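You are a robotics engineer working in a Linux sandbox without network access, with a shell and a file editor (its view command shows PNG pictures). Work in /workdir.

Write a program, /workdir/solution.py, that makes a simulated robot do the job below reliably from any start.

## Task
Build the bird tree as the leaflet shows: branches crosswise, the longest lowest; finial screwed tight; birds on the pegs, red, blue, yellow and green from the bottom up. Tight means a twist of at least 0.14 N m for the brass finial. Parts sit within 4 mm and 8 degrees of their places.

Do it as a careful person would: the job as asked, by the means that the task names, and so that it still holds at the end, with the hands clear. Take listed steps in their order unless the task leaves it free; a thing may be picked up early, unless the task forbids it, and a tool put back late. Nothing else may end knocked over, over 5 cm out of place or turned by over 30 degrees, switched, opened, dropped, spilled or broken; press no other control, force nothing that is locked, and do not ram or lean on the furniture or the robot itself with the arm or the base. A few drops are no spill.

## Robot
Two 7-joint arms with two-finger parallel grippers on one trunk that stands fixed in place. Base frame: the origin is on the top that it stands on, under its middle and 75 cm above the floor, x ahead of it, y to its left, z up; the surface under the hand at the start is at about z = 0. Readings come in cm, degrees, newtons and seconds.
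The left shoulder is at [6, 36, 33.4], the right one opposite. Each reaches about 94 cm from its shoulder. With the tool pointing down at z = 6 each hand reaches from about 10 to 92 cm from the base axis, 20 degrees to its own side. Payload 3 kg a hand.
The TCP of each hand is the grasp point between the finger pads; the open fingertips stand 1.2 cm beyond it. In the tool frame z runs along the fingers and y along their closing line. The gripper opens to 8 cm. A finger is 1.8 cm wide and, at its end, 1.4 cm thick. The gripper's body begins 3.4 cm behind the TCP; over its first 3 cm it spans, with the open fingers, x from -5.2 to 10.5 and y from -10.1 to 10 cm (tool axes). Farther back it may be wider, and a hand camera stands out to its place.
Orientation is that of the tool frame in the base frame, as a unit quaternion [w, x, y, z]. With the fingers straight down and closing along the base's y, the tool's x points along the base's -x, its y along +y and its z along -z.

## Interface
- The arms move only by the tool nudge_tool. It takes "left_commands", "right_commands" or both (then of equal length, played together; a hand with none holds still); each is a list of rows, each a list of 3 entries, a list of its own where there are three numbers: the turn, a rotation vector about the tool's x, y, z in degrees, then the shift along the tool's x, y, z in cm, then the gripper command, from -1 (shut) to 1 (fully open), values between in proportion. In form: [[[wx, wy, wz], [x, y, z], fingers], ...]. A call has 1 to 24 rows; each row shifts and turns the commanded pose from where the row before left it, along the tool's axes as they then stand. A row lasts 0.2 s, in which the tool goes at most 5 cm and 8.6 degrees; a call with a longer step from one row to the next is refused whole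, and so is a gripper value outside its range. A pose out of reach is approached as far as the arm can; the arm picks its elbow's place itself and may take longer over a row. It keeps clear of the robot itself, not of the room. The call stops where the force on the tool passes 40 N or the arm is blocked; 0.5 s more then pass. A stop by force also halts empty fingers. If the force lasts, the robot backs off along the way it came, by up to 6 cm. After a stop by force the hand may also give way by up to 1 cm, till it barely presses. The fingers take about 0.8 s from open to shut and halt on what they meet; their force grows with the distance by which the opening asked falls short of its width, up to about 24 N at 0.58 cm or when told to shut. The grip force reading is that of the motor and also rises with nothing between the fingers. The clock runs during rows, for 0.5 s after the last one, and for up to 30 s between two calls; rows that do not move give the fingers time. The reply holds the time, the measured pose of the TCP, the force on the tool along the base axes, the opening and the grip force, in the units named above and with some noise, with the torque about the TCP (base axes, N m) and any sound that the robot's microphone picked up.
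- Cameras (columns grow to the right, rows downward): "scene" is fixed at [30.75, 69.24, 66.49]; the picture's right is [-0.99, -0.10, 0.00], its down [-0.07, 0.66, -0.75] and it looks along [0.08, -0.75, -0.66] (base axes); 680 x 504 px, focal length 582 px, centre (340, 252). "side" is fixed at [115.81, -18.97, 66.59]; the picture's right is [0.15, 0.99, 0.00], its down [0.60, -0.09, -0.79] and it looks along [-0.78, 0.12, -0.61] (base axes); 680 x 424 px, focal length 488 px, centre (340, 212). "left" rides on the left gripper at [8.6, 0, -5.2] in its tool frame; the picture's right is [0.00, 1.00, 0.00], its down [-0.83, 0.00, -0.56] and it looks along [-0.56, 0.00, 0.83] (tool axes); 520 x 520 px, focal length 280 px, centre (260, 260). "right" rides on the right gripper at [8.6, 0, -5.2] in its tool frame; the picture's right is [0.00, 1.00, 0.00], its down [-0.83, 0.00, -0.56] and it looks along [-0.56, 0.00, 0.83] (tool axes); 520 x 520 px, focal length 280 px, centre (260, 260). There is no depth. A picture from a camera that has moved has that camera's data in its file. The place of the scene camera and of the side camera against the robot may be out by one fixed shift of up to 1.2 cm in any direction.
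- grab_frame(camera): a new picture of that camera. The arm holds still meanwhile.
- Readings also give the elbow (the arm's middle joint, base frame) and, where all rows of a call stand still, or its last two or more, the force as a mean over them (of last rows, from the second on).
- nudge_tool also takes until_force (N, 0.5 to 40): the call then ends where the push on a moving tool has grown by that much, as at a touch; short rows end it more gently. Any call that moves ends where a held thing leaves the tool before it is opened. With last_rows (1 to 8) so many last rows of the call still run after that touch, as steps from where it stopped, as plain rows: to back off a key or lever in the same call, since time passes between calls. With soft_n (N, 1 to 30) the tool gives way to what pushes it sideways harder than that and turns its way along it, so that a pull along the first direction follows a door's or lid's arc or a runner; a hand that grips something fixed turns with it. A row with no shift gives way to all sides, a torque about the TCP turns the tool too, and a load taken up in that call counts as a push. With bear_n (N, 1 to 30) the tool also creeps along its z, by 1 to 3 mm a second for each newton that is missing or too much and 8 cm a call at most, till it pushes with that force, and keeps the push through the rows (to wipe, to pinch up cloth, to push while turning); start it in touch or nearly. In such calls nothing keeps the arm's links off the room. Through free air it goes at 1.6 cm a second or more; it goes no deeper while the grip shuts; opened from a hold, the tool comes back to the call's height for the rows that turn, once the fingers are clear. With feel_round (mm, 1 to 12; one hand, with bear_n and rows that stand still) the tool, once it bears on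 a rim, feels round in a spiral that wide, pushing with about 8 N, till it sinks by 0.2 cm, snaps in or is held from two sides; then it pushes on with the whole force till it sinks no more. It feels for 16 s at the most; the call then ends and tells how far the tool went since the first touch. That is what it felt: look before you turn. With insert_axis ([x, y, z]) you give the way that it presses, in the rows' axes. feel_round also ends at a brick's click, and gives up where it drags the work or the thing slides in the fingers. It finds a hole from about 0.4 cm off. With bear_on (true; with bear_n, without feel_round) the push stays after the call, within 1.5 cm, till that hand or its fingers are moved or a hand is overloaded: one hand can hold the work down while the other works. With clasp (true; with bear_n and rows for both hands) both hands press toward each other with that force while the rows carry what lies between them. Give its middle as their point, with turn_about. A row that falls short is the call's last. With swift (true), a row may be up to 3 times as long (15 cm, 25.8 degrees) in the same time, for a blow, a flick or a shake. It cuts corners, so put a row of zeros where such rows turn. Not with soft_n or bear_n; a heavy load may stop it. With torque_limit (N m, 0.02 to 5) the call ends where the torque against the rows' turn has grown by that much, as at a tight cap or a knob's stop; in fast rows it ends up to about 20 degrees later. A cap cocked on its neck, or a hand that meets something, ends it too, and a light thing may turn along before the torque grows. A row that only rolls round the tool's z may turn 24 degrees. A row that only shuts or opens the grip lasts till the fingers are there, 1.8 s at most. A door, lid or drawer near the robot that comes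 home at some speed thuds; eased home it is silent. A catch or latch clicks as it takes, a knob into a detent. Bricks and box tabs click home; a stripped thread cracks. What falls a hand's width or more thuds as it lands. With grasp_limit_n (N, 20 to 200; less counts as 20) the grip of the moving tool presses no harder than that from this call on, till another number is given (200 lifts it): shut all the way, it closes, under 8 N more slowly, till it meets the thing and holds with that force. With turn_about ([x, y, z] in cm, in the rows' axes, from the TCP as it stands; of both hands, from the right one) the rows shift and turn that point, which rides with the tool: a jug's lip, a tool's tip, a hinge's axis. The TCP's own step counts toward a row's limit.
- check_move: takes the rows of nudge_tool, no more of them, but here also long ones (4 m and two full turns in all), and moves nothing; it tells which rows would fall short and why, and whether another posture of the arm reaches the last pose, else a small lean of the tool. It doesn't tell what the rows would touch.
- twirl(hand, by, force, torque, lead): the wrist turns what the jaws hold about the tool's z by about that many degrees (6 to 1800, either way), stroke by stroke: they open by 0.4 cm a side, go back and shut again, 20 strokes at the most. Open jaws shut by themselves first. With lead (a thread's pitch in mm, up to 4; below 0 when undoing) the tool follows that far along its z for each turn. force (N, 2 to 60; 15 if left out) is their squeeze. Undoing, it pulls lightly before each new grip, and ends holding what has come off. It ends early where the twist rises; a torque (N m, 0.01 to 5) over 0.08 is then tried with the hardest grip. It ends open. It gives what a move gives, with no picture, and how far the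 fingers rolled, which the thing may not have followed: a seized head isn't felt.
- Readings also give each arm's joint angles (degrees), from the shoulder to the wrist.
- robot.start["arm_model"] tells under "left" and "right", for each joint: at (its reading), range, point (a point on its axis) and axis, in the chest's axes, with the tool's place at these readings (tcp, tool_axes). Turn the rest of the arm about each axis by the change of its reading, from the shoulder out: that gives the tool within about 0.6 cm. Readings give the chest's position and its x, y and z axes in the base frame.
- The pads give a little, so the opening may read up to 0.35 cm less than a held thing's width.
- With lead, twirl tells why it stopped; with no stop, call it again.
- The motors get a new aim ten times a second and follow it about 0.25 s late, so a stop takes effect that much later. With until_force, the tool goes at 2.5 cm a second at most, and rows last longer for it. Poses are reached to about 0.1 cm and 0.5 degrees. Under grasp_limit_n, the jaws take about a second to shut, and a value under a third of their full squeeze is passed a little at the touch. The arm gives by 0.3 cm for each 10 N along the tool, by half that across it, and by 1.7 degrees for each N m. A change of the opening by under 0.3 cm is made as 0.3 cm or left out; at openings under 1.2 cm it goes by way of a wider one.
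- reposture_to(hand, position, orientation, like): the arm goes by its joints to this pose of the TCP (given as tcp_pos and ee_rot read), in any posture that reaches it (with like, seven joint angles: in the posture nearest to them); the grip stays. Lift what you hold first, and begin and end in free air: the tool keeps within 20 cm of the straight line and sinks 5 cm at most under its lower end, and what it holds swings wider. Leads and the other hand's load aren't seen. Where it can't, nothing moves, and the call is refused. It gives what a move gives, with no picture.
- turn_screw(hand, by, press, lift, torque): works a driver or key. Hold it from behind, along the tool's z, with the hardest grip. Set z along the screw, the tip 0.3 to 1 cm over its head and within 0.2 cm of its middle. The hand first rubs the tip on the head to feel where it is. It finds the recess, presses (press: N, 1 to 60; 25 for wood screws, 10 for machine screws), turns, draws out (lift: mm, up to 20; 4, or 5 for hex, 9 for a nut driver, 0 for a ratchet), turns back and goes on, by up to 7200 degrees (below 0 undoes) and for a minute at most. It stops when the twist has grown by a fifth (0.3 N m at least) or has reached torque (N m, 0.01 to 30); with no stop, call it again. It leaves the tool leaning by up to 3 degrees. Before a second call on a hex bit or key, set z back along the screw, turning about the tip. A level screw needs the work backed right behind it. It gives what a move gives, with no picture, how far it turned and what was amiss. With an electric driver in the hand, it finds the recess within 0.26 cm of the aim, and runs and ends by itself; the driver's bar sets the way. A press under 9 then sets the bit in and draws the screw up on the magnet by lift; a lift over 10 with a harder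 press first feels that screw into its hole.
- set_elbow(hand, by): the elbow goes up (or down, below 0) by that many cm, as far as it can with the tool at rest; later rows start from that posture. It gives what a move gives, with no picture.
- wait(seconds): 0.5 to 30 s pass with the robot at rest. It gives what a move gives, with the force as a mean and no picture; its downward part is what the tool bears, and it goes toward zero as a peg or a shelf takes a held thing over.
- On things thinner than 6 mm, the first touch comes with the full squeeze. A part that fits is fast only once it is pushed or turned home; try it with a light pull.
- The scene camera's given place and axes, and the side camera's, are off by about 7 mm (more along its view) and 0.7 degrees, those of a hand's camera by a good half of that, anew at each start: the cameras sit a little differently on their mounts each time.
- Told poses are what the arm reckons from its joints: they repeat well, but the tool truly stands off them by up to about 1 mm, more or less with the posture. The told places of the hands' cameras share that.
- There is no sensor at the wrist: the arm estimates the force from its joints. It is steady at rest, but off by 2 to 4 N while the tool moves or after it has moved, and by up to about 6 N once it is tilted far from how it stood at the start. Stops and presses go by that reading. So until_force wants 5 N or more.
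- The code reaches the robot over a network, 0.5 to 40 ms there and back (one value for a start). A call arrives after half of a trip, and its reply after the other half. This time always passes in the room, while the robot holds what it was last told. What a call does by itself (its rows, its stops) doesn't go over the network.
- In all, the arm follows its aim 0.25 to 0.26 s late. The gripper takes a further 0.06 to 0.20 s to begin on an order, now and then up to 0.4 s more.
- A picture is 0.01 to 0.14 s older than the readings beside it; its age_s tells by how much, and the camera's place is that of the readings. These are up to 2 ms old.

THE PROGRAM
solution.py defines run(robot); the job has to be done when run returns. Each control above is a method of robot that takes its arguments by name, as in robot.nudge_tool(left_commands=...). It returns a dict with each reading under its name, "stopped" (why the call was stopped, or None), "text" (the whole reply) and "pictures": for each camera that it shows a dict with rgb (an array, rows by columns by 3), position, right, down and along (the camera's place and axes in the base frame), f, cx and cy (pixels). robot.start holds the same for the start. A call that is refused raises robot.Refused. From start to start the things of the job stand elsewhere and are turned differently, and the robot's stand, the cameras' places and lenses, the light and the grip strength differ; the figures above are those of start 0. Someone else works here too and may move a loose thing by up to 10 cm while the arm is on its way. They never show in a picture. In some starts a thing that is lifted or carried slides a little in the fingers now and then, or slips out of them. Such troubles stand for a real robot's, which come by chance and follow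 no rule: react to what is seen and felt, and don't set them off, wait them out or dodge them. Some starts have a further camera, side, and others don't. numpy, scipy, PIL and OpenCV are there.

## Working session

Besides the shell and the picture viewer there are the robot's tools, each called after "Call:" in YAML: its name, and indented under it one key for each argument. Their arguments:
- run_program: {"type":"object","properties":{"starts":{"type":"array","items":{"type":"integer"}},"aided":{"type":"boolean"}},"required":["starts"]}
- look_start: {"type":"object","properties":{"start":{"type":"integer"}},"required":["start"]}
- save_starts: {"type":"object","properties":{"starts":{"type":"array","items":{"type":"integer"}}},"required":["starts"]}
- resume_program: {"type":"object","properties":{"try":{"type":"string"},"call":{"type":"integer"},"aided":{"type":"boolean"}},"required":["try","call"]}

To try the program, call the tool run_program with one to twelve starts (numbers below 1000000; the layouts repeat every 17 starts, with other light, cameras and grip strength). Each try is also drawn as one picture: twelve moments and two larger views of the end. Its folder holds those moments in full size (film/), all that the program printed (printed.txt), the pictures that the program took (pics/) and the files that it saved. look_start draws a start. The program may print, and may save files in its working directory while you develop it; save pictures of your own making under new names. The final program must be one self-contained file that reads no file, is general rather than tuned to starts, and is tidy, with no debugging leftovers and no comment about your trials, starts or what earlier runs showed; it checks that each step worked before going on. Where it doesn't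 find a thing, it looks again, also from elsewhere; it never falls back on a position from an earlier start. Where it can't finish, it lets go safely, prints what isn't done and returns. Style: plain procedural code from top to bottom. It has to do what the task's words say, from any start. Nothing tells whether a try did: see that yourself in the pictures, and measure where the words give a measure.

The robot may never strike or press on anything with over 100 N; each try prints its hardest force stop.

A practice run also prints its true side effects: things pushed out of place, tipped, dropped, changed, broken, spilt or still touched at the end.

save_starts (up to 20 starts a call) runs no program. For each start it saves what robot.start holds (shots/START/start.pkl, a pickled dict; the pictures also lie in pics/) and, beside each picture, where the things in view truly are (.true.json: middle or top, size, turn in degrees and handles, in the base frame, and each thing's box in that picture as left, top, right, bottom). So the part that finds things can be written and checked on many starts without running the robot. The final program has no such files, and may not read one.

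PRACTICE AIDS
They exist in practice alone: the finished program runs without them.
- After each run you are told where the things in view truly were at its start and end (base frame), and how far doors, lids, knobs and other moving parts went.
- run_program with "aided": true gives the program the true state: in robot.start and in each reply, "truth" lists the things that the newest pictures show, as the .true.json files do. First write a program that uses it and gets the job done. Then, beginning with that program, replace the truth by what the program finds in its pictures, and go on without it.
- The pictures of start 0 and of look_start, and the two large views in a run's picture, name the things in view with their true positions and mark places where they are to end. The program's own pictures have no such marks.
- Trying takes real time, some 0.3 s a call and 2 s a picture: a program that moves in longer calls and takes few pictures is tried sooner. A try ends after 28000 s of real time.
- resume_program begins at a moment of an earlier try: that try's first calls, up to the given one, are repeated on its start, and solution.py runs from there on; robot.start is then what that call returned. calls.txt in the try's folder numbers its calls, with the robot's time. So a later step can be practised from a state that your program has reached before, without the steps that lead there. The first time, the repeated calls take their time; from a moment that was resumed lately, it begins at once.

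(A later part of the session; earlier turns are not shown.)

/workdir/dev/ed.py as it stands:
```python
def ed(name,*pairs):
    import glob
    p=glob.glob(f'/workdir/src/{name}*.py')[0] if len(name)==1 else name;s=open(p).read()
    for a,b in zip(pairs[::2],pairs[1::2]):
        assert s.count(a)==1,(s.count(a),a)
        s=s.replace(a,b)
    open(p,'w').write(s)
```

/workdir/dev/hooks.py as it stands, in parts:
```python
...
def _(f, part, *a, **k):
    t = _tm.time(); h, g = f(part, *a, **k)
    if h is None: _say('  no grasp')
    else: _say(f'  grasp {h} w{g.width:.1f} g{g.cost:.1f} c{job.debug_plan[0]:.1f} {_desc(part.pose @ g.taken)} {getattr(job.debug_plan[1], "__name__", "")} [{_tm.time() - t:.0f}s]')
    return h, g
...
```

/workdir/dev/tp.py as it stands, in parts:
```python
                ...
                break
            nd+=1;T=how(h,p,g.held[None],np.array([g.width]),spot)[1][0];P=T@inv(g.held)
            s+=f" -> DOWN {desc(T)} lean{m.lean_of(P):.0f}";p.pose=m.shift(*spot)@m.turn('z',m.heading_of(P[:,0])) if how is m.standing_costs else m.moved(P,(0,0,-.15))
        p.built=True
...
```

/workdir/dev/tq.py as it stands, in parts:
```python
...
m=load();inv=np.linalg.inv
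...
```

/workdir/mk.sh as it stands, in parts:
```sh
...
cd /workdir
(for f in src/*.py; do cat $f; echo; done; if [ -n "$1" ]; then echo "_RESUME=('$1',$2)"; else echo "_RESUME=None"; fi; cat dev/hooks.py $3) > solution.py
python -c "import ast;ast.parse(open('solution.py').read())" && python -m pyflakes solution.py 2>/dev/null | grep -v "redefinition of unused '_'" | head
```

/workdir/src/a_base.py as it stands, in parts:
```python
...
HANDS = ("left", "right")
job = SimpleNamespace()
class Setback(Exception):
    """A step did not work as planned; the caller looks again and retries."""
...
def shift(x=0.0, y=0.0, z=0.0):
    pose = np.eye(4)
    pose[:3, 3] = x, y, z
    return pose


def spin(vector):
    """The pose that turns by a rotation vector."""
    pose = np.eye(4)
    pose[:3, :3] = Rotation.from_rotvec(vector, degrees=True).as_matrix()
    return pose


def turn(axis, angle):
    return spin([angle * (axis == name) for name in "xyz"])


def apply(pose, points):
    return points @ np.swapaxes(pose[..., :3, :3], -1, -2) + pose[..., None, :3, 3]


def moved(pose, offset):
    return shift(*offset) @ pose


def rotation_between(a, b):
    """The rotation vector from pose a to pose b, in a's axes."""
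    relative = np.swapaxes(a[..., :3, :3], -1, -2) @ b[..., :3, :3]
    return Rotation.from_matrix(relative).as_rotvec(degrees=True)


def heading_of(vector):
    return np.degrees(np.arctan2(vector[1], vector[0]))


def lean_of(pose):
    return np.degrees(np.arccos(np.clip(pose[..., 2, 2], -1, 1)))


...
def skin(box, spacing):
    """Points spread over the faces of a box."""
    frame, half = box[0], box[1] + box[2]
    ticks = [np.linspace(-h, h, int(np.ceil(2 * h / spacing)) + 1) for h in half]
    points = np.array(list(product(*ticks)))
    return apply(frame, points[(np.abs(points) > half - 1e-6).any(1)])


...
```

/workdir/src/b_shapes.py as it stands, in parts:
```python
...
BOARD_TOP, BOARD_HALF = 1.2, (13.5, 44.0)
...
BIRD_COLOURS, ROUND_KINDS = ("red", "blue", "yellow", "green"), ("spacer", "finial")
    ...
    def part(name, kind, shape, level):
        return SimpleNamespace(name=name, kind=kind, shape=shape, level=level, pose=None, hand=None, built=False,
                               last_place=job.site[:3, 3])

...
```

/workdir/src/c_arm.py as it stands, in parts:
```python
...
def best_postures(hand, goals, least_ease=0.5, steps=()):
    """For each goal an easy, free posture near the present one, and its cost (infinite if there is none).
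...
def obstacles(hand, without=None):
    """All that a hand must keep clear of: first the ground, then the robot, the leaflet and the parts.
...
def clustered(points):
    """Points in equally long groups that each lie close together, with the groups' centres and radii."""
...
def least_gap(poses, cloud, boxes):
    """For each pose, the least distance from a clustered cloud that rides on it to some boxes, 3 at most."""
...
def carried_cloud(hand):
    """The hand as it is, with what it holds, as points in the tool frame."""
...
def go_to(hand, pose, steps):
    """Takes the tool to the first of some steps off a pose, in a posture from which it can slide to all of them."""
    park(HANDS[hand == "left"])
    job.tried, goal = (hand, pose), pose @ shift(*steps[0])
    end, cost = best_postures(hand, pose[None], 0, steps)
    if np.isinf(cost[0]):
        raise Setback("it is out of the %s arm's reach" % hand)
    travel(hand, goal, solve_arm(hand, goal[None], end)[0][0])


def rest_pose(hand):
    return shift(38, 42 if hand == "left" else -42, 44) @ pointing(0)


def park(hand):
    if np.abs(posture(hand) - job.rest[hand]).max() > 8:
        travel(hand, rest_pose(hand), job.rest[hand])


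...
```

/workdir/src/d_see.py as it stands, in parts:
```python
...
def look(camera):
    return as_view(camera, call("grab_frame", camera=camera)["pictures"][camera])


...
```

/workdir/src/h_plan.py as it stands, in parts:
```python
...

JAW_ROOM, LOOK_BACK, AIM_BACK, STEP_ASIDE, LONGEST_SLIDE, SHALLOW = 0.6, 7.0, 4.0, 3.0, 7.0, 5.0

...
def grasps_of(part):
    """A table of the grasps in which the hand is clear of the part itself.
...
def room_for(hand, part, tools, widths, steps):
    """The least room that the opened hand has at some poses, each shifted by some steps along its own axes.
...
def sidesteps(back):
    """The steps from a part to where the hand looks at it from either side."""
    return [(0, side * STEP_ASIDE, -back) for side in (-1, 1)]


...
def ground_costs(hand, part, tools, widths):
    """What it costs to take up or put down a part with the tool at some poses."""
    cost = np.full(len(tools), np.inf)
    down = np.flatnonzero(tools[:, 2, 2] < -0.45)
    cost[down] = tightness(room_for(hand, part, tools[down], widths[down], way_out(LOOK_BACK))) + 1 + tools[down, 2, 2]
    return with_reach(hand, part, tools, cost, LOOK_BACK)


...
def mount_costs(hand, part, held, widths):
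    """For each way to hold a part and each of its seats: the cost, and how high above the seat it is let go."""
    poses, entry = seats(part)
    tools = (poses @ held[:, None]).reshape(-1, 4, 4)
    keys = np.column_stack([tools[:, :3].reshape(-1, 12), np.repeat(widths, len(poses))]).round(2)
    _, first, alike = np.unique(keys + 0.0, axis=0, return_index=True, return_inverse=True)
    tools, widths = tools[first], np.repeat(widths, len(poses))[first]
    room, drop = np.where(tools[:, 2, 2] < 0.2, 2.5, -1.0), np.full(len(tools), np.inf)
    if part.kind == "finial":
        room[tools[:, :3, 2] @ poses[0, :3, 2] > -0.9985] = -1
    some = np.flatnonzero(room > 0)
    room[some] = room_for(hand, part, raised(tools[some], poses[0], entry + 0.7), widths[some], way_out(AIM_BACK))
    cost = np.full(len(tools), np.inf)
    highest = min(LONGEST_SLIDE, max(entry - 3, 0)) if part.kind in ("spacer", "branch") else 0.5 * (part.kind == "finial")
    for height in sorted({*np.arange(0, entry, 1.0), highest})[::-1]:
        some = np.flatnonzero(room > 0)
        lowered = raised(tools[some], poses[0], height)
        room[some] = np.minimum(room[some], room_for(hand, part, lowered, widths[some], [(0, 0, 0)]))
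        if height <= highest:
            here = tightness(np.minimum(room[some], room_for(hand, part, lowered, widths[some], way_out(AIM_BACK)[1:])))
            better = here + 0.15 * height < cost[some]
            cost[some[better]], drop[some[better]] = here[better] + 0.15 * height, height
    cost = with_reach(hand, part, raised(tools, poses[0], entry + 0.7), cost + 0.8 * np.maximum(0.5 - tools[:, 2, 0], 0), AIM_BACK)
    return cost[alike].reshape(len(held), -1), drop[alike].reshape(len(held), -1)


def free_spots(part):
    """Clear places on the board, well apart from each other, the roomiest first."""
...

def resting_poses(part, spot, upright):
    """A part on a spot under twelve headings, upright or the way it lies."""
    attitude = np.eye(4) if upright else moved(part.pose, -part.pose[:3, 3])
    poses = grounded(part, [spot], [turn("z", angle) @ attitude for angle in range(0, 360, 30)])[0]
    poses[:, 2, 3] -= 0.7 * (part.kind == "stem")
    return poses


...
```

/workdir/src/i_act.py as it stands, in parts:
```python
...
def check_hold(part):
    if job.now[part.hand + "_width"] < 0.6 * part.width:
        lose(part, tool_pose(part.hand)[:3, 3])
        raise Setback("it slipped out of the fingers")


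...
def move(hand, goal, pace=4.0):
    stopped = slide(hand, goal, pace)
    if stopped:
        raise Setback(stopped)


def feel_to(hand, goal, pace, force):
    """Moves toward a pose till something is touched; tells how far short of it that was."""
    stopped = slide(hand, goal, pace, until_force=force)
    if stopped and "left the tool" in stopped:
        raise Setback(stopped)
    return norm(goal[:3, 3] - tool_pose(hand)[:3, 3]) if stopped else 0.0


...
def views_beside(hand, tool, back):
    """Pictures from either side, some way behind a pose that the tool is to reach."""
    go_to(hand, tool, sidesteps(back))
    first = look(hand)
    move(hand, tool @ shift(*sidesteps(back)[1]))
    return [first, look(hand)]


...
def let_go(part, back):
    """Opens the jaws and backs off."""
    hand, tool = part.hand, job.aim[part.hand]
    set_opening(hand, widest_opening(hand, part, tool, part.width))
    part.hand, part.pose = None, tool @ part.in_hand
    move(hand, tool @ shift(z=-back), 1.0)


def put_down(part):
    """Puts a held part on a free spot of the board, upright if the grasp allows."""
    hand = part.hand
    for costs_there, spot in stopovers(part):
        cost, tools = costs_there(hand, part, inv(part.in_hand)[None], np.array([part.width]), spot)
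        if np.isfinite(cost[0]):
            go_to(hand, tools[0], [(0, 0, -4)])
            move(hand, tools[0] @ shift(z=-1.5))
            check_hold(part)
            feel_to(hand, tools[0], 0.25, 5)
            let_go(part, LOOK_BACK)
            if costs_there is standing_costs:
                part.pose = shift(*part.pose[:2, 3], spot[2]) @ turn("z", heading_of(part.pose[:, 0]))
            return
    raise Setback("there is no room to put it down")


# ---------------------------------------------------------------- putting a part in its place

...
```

```bash
cd /workdir/dev; python - <<'E'
p='/workdir/src/h_plan.py';s=open(p).read()
a=s.index('def resting_poses(')
s=s[:a]+'''def ways_to_rest(part, upright):
    """Each way is: how the part comes to rest, how far it is tilted off that when let go, and how high.

    A part that is let go a little tilted rights itself. A lying bird may be rolled to get its tail out of the way.
    """
    if upright:
        tilts = {"stem": [], "branch": [0]}.get(part.kind, [0, -6, 6, -12, 12, -18, 18, -24, 24])
        return [(np.eye(4), tilt, 0.05) for tilt in tilts]
    rolls = (0, -27, 27) if part.kind in BIRD_COLOURS and lean_of(part.pose) > 60 else [0]
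    return [(moved(part.pose, -part.pose[:3, 3]) @ turn("z", roll), 0, height) for roll in rolls for height in (0.1, 0.7)]


def resting_poses(part, spot, attitude):
    lowest = apply(attitude, part.shape.corners - part.shape.middle)[:, 2].min()
    turns = np.array([turn("z", angle) for angle in range(0, 360, 30)])
    return shift(*spot) @ shift(z=-lowest) @ turns @ attitude @ shift(*-part.shape.middle)


def useful_grasps(part, spot, attitude):
    """For each hand, the best grasps on a part that rests in the open, and what it costs to go on from them."""
    key, pose = tuple(attitude[:3, :3].round(1).ravel()), resting_poses(part, np.array([150, 0, 0]), attitude)[0]
    if key not in job.worked_out:
        grasps = grasps_of(part)
        grasps = grasps[((pose @ grasps.taken)[:, 2, 2] < -0.6) & (grasps.cost < SHALLOW)]
        grasps = grasps[room_for("left", part, pose @ grasps.taken, grasps.width, [(0, 0, 0)]) > 0]
        job.worked_out[key] = []
        for hand in HANDS:
            cost = mount_costs(hand, part, grasps.held, grasps.width)[0].min(1, initial=np.inf)
            if lean_of(attitude) > 10:
                some = np.argsort(grasps.cost + 8 * grasps.held[:, 2, 2])[:30]
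                cost[some] = np.minimum(cost[some], putting_costs(hand, part, grasps.held[some], grasps.width[some], spot, True)[0])
            best = np.argsort(cost + grasps.cost)[:min(25, np.isfinite(cost).sum())]
            job.worked_out[key].append((hand, grasps[best], (cost + grasps.cost)[best]))
    return job.worked_out[key]


def onward_costs(part, spot, attitude):
    """For each resting pose on a spot, what it costs to get the part from there onto its seat."""
    key, poses = (*attitude[:3, :3].round(1).ravel(), *spot.round()), resting_poses(part, spot, attitude)
    if key not in job.worked_out:
        least = np.full(len(poses), 30.0)
        for hand, grasps, cost in useful_grasps(part, spot, attitude):
            tools = (poses[:, None] @ grasps.taken).reshape(-1, 4, 4)
            cost = cost + ground_costs(hand, part, tools, np.tile(grasps.width, len(poses))).reshape(len(poses), len(grasps))
            least = np.minimum(least, cost.min(1, initial=np.inf))
        body = clustered(np.vstack([skin(box, 1) for box in part.shape.boxes]))
        job.worked_out[key] = np.where(least_gap(poses, body, obstacles("left", part)[2:]) > 1.5, least, np.inf)
    return job.worked_out[key]


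def putting_costs(hand, part, held, widths, spot, upright):
    """For each way to hold a part: the least cost to leave it on a spot and go on from there, and the tool's pose."""
    best, chosen = np.full(len(held), np.inf), np.array(held)
    for attitude, tilt, height in ways_to_rest(part, upright):
        poses, costs = resting_poses(part, spot, attitude), onward_costs(part, spot, attitude) + abs(tilt) / 6 + 2 * height
        some = np.flatnonzero(best > 2 + costs.min())
        if len(some):
            tools = poses[:, None] @ np.array([spin(tilt * tool[:3, 1]) @ tool for tool in held[some]])
            tools[..., 2, 3] += spot[2] + height - apply(tools[0] @ inv(held[some]), part.shape.corners)[..., 2].min(1)
            cost = ground_costs(hand, part, tools.reshape(-1, 4, 4), np.tile(widths[some], len(poses)))
            cost = cost.reshape(len(poses), -1) + costs[:, None]
            better = cost.min(0) < best[some]
            best[some[better]] = cost.min(0)[better]
            chosen[some[better]] = tools[cost.argmin(0), np.arange(len(some))][better]
    return best, chosen


def stopovers(part):
    """Where and whether upright to put a part down for a new grasp, the better choices first."""
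    return [(spot, upright) for upright, spot in product((True, False), free_spots(part))]


def choose_grasp(part, hands, like=None):
    """The hand and grasp with which a loose part gets onto its seat, or else onto a spot from which it does.

    With like, only grasps that are turned much like that pose count.
    """
    options = []
    for hand in hands:
        grasps = grasps_of(part)
        if like is not None:
            grasps = grasps[norm(rotation_between(like, part.pose @ grasps.taken), axis=1) < 20]
        cost = ground_costs(hand, part, part.pose @ grasps.taken, grasps.width) + grasps.cost
        options.append((hand, grasps[np.isfinite(cost)], cost[np.isfinite(cost)]))
    best = (np.inf, None, None)
    for spot, upright in [(None, None)] + stopovers(part):
        for hand, grasps, cost in options:
            if spot is None:
                some = np.flatnonzero(grasps.cost < SHALLOW)
            else:
                some = np.argsort(cost + 5 * upright * np.maximum(grasps.held[:, 2, 2], -0.75))[:40]
            if len(some):
                grasps = grasps[some]
                cost = cost[some] + (mount_costs(hand, part, grasps.held, grasps.width)[0].min(1) if spot is None
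                                     else putting_costs(hand, part, grasps.held, grasps.width, spot, upright)[0])
                best = min(best, (cost.min(), hand, grasps[cost.argmin()]), key=lambda option: option[0])
        if best[0] < DEAD_END:
            break
    job.debug_plan = (best[0], upright, spot)
    return best[1:]


def choose_stopover(part):
    """The tool's pose for putting a held part down and whether it then stands; no pose if there is no room."""
    best = (np.inf, None, None)
    for spot, upright in stopovers(part):
        cost, tools = putting_costs(part.hand, part, inv(part.in_hand)[None], np.array([part.width]), spot, upright)
        best = min(best, (cost[0], tools[0], upright), key=lambda option: option[0])
        if best[0] < DEAD_END:
            break
    return best[1:]
'''
s=s.replace('least = np.full(len(poses), 30.0)','least = np.full(len(poses), DEAD_END)')
open(p,'w').write(s)
from ed import ed
ed('h','JAW_ROOM, LOOK_BACK, AIM_BACK, STEP_ASIDE, LONGEST_SLIDE, SHALLOW = 0.6, 7.0, 4.0, 3.0, 7.0, 5.0','''JAW_ROOM, LOOK_BACK, AIM_BACK, STEP_ASIDE, LONGEST_SLIDE = 0.6, 7.0, 4.0, 1.5, 7.0
SHALLOW, DEAD_END = 5.0, 30.0''','''    """The steps from a part to where the hand looks at it from either side."""''','''    """The least steps from a part to where the hand looks at it from either side."""''',
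'''    return cost[alike].reshape(len(held), -1), drop[alike].reshape(len(held), -1)''','''    return cost[alike].reshape(len(held), len(poses)), drop[alike].reshape(len(held), len(poses))''')
s=open('/workdir/src/i_act.py').read()
a=s.index('def put_down(');b=s.index('# ---------------------------------------------------------------- putting a part in its place')
s=s[:a]+'''def put_down(part):
    """Puts a held part on a free spot of the board, upright if the grasp allows."""
    hand, (tool, upright) = part.hand, choose_stopover(part)
    if tool is None:
        raise Setback("there is no room to put it down")
    go_to(hand, tool, [(0, 0, -4)])
    move(hand, tool @ shift(z=-1.5))
    check_hold(part)
    feel_to(hand, tool, 0.25, 5)
    let_go(part, LOOK_BACK)
    if upright:
        part.pose = shift(*part.pose[:2, 3], BOARD_TOP) @ turn("z", heading_of(part.pose[:, 0]))


'''+s[b:]
open('/workdir/src/i_act.py','w').write(s)
ed('i','''    go_to(hand, tool, sidesteps(back))
    first = look(hand)
    move(hand, tool @ shift(*sidesteps(back)[1]))
''','''    park(HANDS[hand == "left"])
    steps, cloud, boxes = sidesteps(back), carried_cloud(hand), obstacles(hand)
    for side, more in product((0, 1), (1.5, 2.1)):
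        wider = list(steps)
        wider[side] = sidesteps(back)[side] * np.array([1, more, 1])
        roomy = least_gap(tool[None] @ shift(*wider[side]), cloud, boxes)[0] > 0.9
        if roomy and np.isfinite(best_postures(hand, tool[None], 0.3, wider)[1][0]):
            steps = wider
    go_to(hand, tool, steps)
    first = look(hand)
    move(hand, tool @ shift(*steps[1]))
''')
ed('tp.py','''T=how(h,p,g.held[None],np.array([g.width]),spot)[1][0];''','''p.hand,p.in_hand,p.width=h,inv(g.held),g.width;T,how=m.choose_stopover(p);p.hand=None;''','m.shift(*spot)@m.turn(\'z\',m.heading_of(P[:,0])) if how is m.standing_costs else m.moved(P,(0,0,-.15))','m.shift(*P[:2,3],1.2)@m.turn(\'z\',m.heading_of(P[:,0])) if how else m.moved(P,(0,0,1.2-m.apply(P,p.shape.corners)[:,2].min()))')
ed('hooks.py','{getattr(job.debug_plan[1], "__name__", "")}','{ {None: "", True: "stand", False: "lay"}[job.debug_plan[1]]}')
E
export OMP_NUM_THREADS=1; python tp.py -q 0 2 3 4 5 6 7 8 1 > /tmp/a 2>&1 & python tp.py -q 9 10 11 12 13 14 15 16 > /tmp/b 2>&1; wait; cat /tmp/a /tmp/b
```

```text
0 12 cm branch l1 [16. -7.] | l c10.0 w0.4 g5.0 (h-7 t1 r-0 z2.6) -> DOWN (h105 t0 r0 z3.8) lean0 | r c2.6 w2.8 g0.3 (h-165 t-10 r0 z2.9) -> (h180 t-10 r0 z21.5) drop 0.0 mc1.2 [3s]
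0 set-downs 2 time 40
2 first red bi l92 [-17.  21.] | l c13.6 w3.7 g5.5 (h-100 t-24 r-2 z1.8) -> DOWN (h-130 t-51 r-2 z3.5) lean92 | l c3.4 w2.8 g0.3 (h141 t2 r11 z3.5) -> (h-143 t-90 r0 z9.6) drop 0.0 mc2.0 [13s]
2 first blue b l93 [16. 32.] | l c15.5 w2.8 g5.6 (h-7 t18 r-15 z2.3) -> DOWN (h-135 t-57 r0 z3.2) lean18 | r c2.8 w2.8 g0.3 (h-59 t-15 r0 z3.0) -> (h-150 t-15 r0 z14.2) drop 0.0 mc1.2 [5s]
2 set-downs 3 time 50
3 second red b l0 [17. 21.] | r c7.8 w3.5 g3.7 (h-30 t-22 r7 z2.6) -> (h67 t-22 r7 z10.8) drop 0.0 mc2.1 [2s]
3 first blue b l28 [-9. 42.] | l c6.6 w3.5 g1.8 (h142 t-28 r-12 z3.6) -> DOWN (h90 t0 r-7 z3.9) lean0 | l c2.9 w2.8 g0.3 (h-180 t-38 r0 z3.0) -> (h-0 t-38 r0 z14.2) drop 0.0 mc1.4 [6s]
3 first green  l92 [-16.  23.] | l c11.5 w3.5 g2.4 (h-163 t3 r-8 z1.9) -> DOWN (h168 t0 r19 z3.6) lean92 | r c4.9 w3.5 g1.8 (h168 t16 r12 z3.5) -> (h-90 t-75 r-7 z22.9) drop 0.0 mc1.7 [14s]
3 set-downs 3 time 54
4 finial       l94 [14. 16.] | r c11.5 w2.4 g0.4 (h-1 t19 r0 z1.6) -> DOWN (h120 t-51 r0 z3.2) lean24 | r c3.6 w2.4 g0.4 (h30 t0 r0 z3.0) -> (h-105 t0 r0 z22.8) drop 0.0 mc1.1 [4s]
4 set-downs 1 time 34
5 set-downs 1 time 35
6 first green  l93 [16.  6.] | l c11.5 w3.7 g5.5 (h107 t15 r-3 z2.0) -> DOWN (h137 t-12 r-3 z3.6) lean93 | l c3.5 w2.8 g0.2 (h47 t26 r-4 z3.3) -> (h22 t-68 r0 z22.0) drop 0.0 mc1.8 [12s]
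6 set-downs 2 time 47
7 finial       l94 [-16.  17.] | l c12.2 w2.4 g0.4 (h19 t-12 r0 z1.6) -> DOWN (h139 t-12 r0 z2.9) lean94 | l c9.1 w2.4 g0.3 (h139 t-49 r0 z2.9) -> DOWN (h60 t33 r0 z2.8) lean12 | r c2.7 w2.4 g0.4 (h-75 t0 r0 z3.0) -> (h-105 t0 r0 z22.8) drop 0.0 mc1.1 [8s]
7 first green  l93 [-17.  26.] | l c11.6 w2.8 g0.3 (h-153 t18 r-1 z1.7) -> DOWN (h-15 t-63 r-0 z3.0) lean12 | r c2.6 w2.8 g0.3 (h-150 t-15 r0 z3.0) -> (h-150 t-15 r0 z22.6) drop 0.0 mc1.1 [9s]
7 set-downs 4 time 49
8 second red b l0 [15.  6.] | r c10.9 w2.8 g5.6 (h164 t-22 r0 z2.2) -> DOWN (h-172 t-22 r-0 z3.4) lean0 | r c2.9 w2.8 g0.3 (h113 t-30 r0 z2.9) -> (h142 t-30 r0 z9.9) drop 0.0 mc1.2 [6s]
8 set-downs 3 time 51
1 set-downs 1 time 41
9 second blue  l0 [ 6. 17.] | r c8.4 w3.5 g3.0 (h174 t-38 r7 z3.7) -> (h75 t-38 r7 z14.9) drop 0.0 mc3.8 [2s]
9 first green  l92 [-17.  27.] | r c11.3 w3.5 g3.0 (h178 t-28 r-2 z1.8) -> DOWN (h-122 t-28 r-2 z3.6) lean92 | r c5.2 w3.5 g1.8 (h-122 t0 r-17 z3.5) -> (h90 t-90 r7 z22.7) drop 0.0 mc2.2 [11s]
9 set-downs 2 time 49
10 spacer 1     l89 [16. 22.] | r c11.0 w3.2 g5.5 (h-79 t-10 r-1 z2.1) -> DOWN (h-169 t-10 r-1 z3.4) lean89 | r c2.9 w3.0 g0.1 (h-79 t7 r0 z2.8) -> (h-90 t-83 r0 z5.6) drop 4.0 mc1.9 [11s]
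10 first yellow l106 [16. 26.] | l c14.5 w3.5 g2.4 (h15 t25 r5 z2.1) -> DOWN (h-82 t-59 r7 z3.8) lean24 | r c3.9 w3.5 g1.4 (h-92 t-22 r7 z3.4) -> (h90 t-22 r7 z18.8) drop 0.0 mc1.4 [6s]
10 set-downs 2 time 46
11 set-downs 1 time 36
12 set-downs 1 time 39
13 set-downs 1 time 35
14 first green  l93 [17.  3.] | r c11.9 w3.7 g5.5 (h-87 t-25 r3 z1.9) -> DOWN (h-27 t2 r3 z3.6) lean93 | l c3.7 w2.8 g0.2 (h63 t26 r-4 z3.3) -> (h22 t-68 r0 z22.0) drop 0.0 mc1.8 [12s]
14 second green l93 [-18.  24.] | l c17.3 w2.8 g5.6 (h-171 t-11 r-15 z2.5) -> DOWN (h101 t-12 r12 z4.2) lean93 | l c9.1 w2.8 g0.3 (h101 t33 r4 z3.6) -> DOWN (h-143 t-48 r-0 z3.0) lean12 | l c2.9 w2.8 g0.2 (h60 t0 r0 z2.6) -> (h-180 t0 r0 z22.2) drop 0.0 mc1.7 [14s]
14 set-downs 3 time 59
15 set-downs 1 time 40
16 set-downs 2 time 41
```

```bash
cd /workdir && ls -la . src dev runs && wc -l src/*.py && cat mk.sh
```

```text
.:
total 132
drwxr-xr-x  8 agent agent  4096 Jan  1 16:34 .
drwxr-xr-x 22 root  root   4096 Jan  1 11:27 ..
drwxr-xr-x  2 agent agent  4096 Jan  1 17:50 dev
-rwxr-xr-x  1 agent agent   407 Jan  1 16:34 mk.sh
drwxr-xr-x  2 agent agent  4096 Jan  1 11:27 pics
drwxr-xr-x 29 agent agent  4096 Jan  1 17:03 runs
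drwxr-xr-x 19 agent agent  4096 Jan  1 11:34 shots
-rw-r--r--  1 agent agent 95380 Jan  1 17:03 solution.py
drwxr-xr-x  2 agent agent  4096 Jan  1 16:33 src
drwxr-xr-x  3 agent agent  4096 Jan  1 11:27 start0

dev:
total 20388
drwxr-xr-x 2 agent agent    4096 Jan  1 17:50 .
drwxr-xr-x 8 agent agent    4096 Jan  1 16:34 ..
-rw-r--r-- 1 agent agent    2657 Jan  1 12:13 cal0.py
-rw-r--r-- 1 agent agent     208 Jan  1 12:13 cal_left.npy
-rw-r--r-- 1 agent agent     208 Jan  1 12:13 cal_right.npy
-rw-r--r-- 1 agent agent    1180 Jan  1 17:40 d1.py
-rw-r--r-- 1 agent agent     401 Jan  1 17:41 d2.py
-rw-r--r-- 1 agent agent     917 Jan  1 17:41 d3.py
-rw-r--r-- 1 agent agent    1508 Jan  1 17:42 d4.py
-rw-r--r-- 1 agent agent     649 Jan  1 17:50 d5.py
-rw-r--r-- 1 agent agent    1094 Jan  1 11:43 e1.py
-rw-r--r-- 1 agent agent    1502 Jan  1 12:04 e2.py
-rw-r--r-- 1 agent agent    1861 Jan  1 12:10 e3.py
-rw-r--r-- 1 agent agent     723 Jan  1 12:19 e4.py
-rw-r--r-- 1 agent agent    1172 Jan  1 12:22 e5.py
-rw-r--r-- 1 agent agent    1580 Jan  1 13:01 e6.py
-rw-r--r-- 1 agent agent     265 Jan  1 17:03 ed.py
-rw-r--r-- 1 agent agent    4405 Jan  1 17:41 fake.py
-rw-r--r-- 1 agent agent    8173 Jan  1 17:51 hooks.py
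-rw-r--r-- 1 agent agent 1143898 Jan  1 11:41 leaf.png
-rw-r--r-- 1 agent agent     805 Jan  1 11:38 m1.py
-rw-r--r-- 1 agent agent     542 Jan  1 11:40 m2.py
-rw-r--r-- 1 agent agent     381 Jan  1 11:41 m3.py
-rw-r--r-- 1 agent agent     363 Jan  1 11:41 m4.py
-rw-r--r-- 1 agent agent     665 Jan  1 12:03 mont.py
-rw-r--r-- 1 agent agent 2593202 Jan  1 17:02 o.png
-rw-r--r-- 1 agent agent 2093837 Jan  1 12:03 o2.png
-rw-r--r-- 1 agent agent 3084285 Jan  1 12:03 o3.png
-rw-r--r-- 1 agent agent    1564 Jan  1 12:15 orth2.py
-rw-r--r-- 1 agent agent    1201 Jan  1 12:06 ortho.py
-rw-r--r-- 1 agent agent     589 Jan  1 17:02 ov.py
-rw-r--r-- 1 agent agent 2237884 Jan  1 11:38 sc0.png
-rw-r--r-- 1 agent agent 2122196 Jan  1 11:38 sc12.png
-rw-r--r-- 1 agent agent  582531 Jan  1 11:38 sc16.png
-rw-r--r-- 1 agent agent 2013234 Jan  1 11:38 sc4.png
-rw-r--r-- 1 agent agent 2054855 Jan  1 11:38 sc8.png
-rw-r--r-- 1 agent agent 2697965 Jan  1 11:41 sd.png
-rw-r--r-- 1 agent agent    2451 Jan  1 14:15 shapefit.py
-rw-r--r-- 1 agent agent    3392 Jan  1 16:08 survey0.pkl
-rw-r--r-- 1 agent agent    3392 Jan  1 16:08 survey1.pkl
-rw-r--r-- 1 agent agent    3392 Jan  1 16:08 survey10.pkl
-rw-r--r-- 1 agent agent    3392 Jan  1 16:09 survey11.pkl
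-rw-r--r-- 1 agent agent    3392 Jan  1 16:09 survey12.pkl
-rw-r--r-- 1 agent agent    3392 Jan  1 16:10 survey13.pkl
-rw-r--r-- 1 agent agent    3426 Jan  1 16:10 survey14.pkl
-rw-r--r-- 1 agent agent    3426 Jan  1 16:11 survey15.pkl
-rw-r--r-- 1 agent agent    3426 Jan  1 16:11 survey16.pkl
-rw-r--r-- 1 agent agent    3426 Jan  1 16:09 survey2.pkl
-rw-r--r-- 1 agent agent    3426 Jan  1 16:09 survey3.pkl
-rw-r--r-- 1 agent agent    3392 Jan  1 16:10 survey4.pkl
-rw-r--r-- 1 agent agent    3426 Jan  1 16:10 survey5.pkl
-rw-r--r-- 1 agent agent    3426 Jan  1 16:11 survey6.pkl
-rw-r--r-- 1 agent agent    3392 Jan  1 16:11 survey7.pkl
-rw-r--r-- 1 agent agent    3426 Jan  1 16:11 survey8.pkl
-rw-r--r-- 1 agent agent    3426 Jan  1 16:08 survey9.pkl
-rw-r--r-- 1 agent agent    1275 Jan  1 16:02 t.py
-rw-r--r-- 1 agent agent     646 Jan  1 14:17 t2.py
-rw-r--r-- 1 agent agent     304 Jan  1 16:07 t3.py
-rw-r--r-- 1 agent agent     861 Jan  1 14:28 t4.py
-rw-r--r-- 1 agent agent    1743 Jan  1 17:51 tp.py
-rw-r--r-- 1 agent agent    1630 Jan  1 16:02 tq.py
-rw-r--r-- 1 agent agent     804 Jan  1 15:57 tr.py
-rw-r--r-- 1 agent agent     398 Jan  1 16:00 x1.py
-rw-r--r-- 1 agent agent    3115 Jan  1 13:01 xlib.py

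runs:
total 116
drwxr-xr-x 29 agent agent 4096 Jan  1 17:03 .
drwxr-xr-x  8 agent agent 4096 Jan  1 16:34 ..
drwxr-xr-x  3 agent agent 4096 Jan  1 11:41 002_start1
drwxr-xr-x  4 agent agent 4096 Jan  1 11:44 003_start1
drwxr-xr-x  4 agent agent 4096 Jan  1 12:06 004_start1
drwxr-xr-x  4 agent agent 4096 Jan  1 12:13 005_start1
drwxr-xr-x  4 agent agent 4096 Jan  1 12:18 006_start1
drwxr-xr-x  4 agent agent 4096 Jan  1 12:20 007_start1
drwxr-xr-x  4 agent agent 4096 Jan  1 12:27 008_start1
drwxr-xr-x  4 agent agent 4096 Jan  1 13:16 009_start1
drwxr-xr-x  4 agent agent 4096 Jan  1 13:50 010_start1
drwxr-xr-x  4 agent agent 4096 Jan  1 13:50 010_start13
drwxr-xr-x  4 agent agent 4096 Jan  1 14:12 011_start0
drwxr-xr-x  4 agent agent 4096 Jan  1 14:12 011_start10
drwxr-xr-x  4 agent agent 4096 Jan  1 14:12 011_start11
drwxr-xr-x  4 agent agent 4096 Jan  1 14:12 011_start12
drwxr-xr-x  4 agent agent 4096 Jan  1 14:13 011_start4
drwxr-xr-x  4 agent agent 4096 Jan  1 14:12 011_start7
drwxr-xr-x  4 agent agent 4096 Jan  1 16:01 012_start14
drwxr-xr-x  4 agent agent 4096 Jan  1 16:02 012_start15
drwxr-xr-x  4 agent agent 4096 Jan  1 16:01 012_start16
drwxr-xr-x  4 agent agent 4096 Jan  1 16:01 012_start2
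drwxr-xr-x  4 agent agent 4096 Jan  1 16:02 012_start3
drwxr-xr-x  4 agent agent 4096 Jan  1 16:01 012_start5
drwxr-xr-x  4 agent agent 4096 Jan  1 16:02 012_start6
drwxr-xr-x  4 agent agent 4096 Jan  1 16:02 012_start8
drwxr-xr-x  4 agent agent 4096 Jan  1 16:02 012_start9
drwxr-xr-x  7 agent agent 4096 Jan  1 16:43 013_start1
drwxr-xr-x  7 agent agent 4096 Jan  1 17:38 014_start1

src:
total 108
drwxr-xr-x 2 agent agent  4096 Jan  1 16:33 .
drwxr-xr-x 8 agent agent  4096 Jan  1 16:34 ..
-rw-r--r-- 1 agent agent  3278 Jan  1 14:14 a_base.py
-rw-r--r-- 1 agent agent  7543 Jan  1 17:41 b_shapes.py
-rw-r--r-- 1 agent agent 15026 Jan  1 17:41 c_arm.py
-rw-r--r-- 1 agent agent  5496 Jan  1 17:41 d_see.py
-rw-r--r-- 1 agent agent 10380 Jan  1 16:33 e_fit.py
-rw-r--r-- 1 agent agent  3983 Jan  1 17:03 f_survey.py
-rw-r--r-- 1 agent agent 11549 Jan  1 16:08 g_find.py
-rw-r--r-- 1 agent agent 17564 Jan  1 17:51 h_plan.py
-rw-r--r-- 1 agent agent 14525 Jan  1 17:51 i_act.py
  102 src/a_base.py
  143 src/b_shapes.py
  304 src/c_arm.py
  111 src/d_see.py
  199 src/e_fit.py
   95 src/f_survey.py
  204 src/g_find.py
  312 src/h_plan.py
  352 src/i_act.py
 1822 total
#!/bin/bash
# mk.sh [run call [experiment.py]]  builds solution.py with practice hooks
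cd /workdir
(for f in src/*.py; do cat $f; echo; done; if [ -n "$1" ]; then echo "_RESUME=('$1',$2)"; else echo "_RESUME=None"; fi; cat dev/hooks.py $3) > solution.py
python -c "import ast;ast.parse(open('solution.py').read())" && python -m pyflakes solution.py 2>/dev/null | grep -v "redefinition of unused '_'" | head
```

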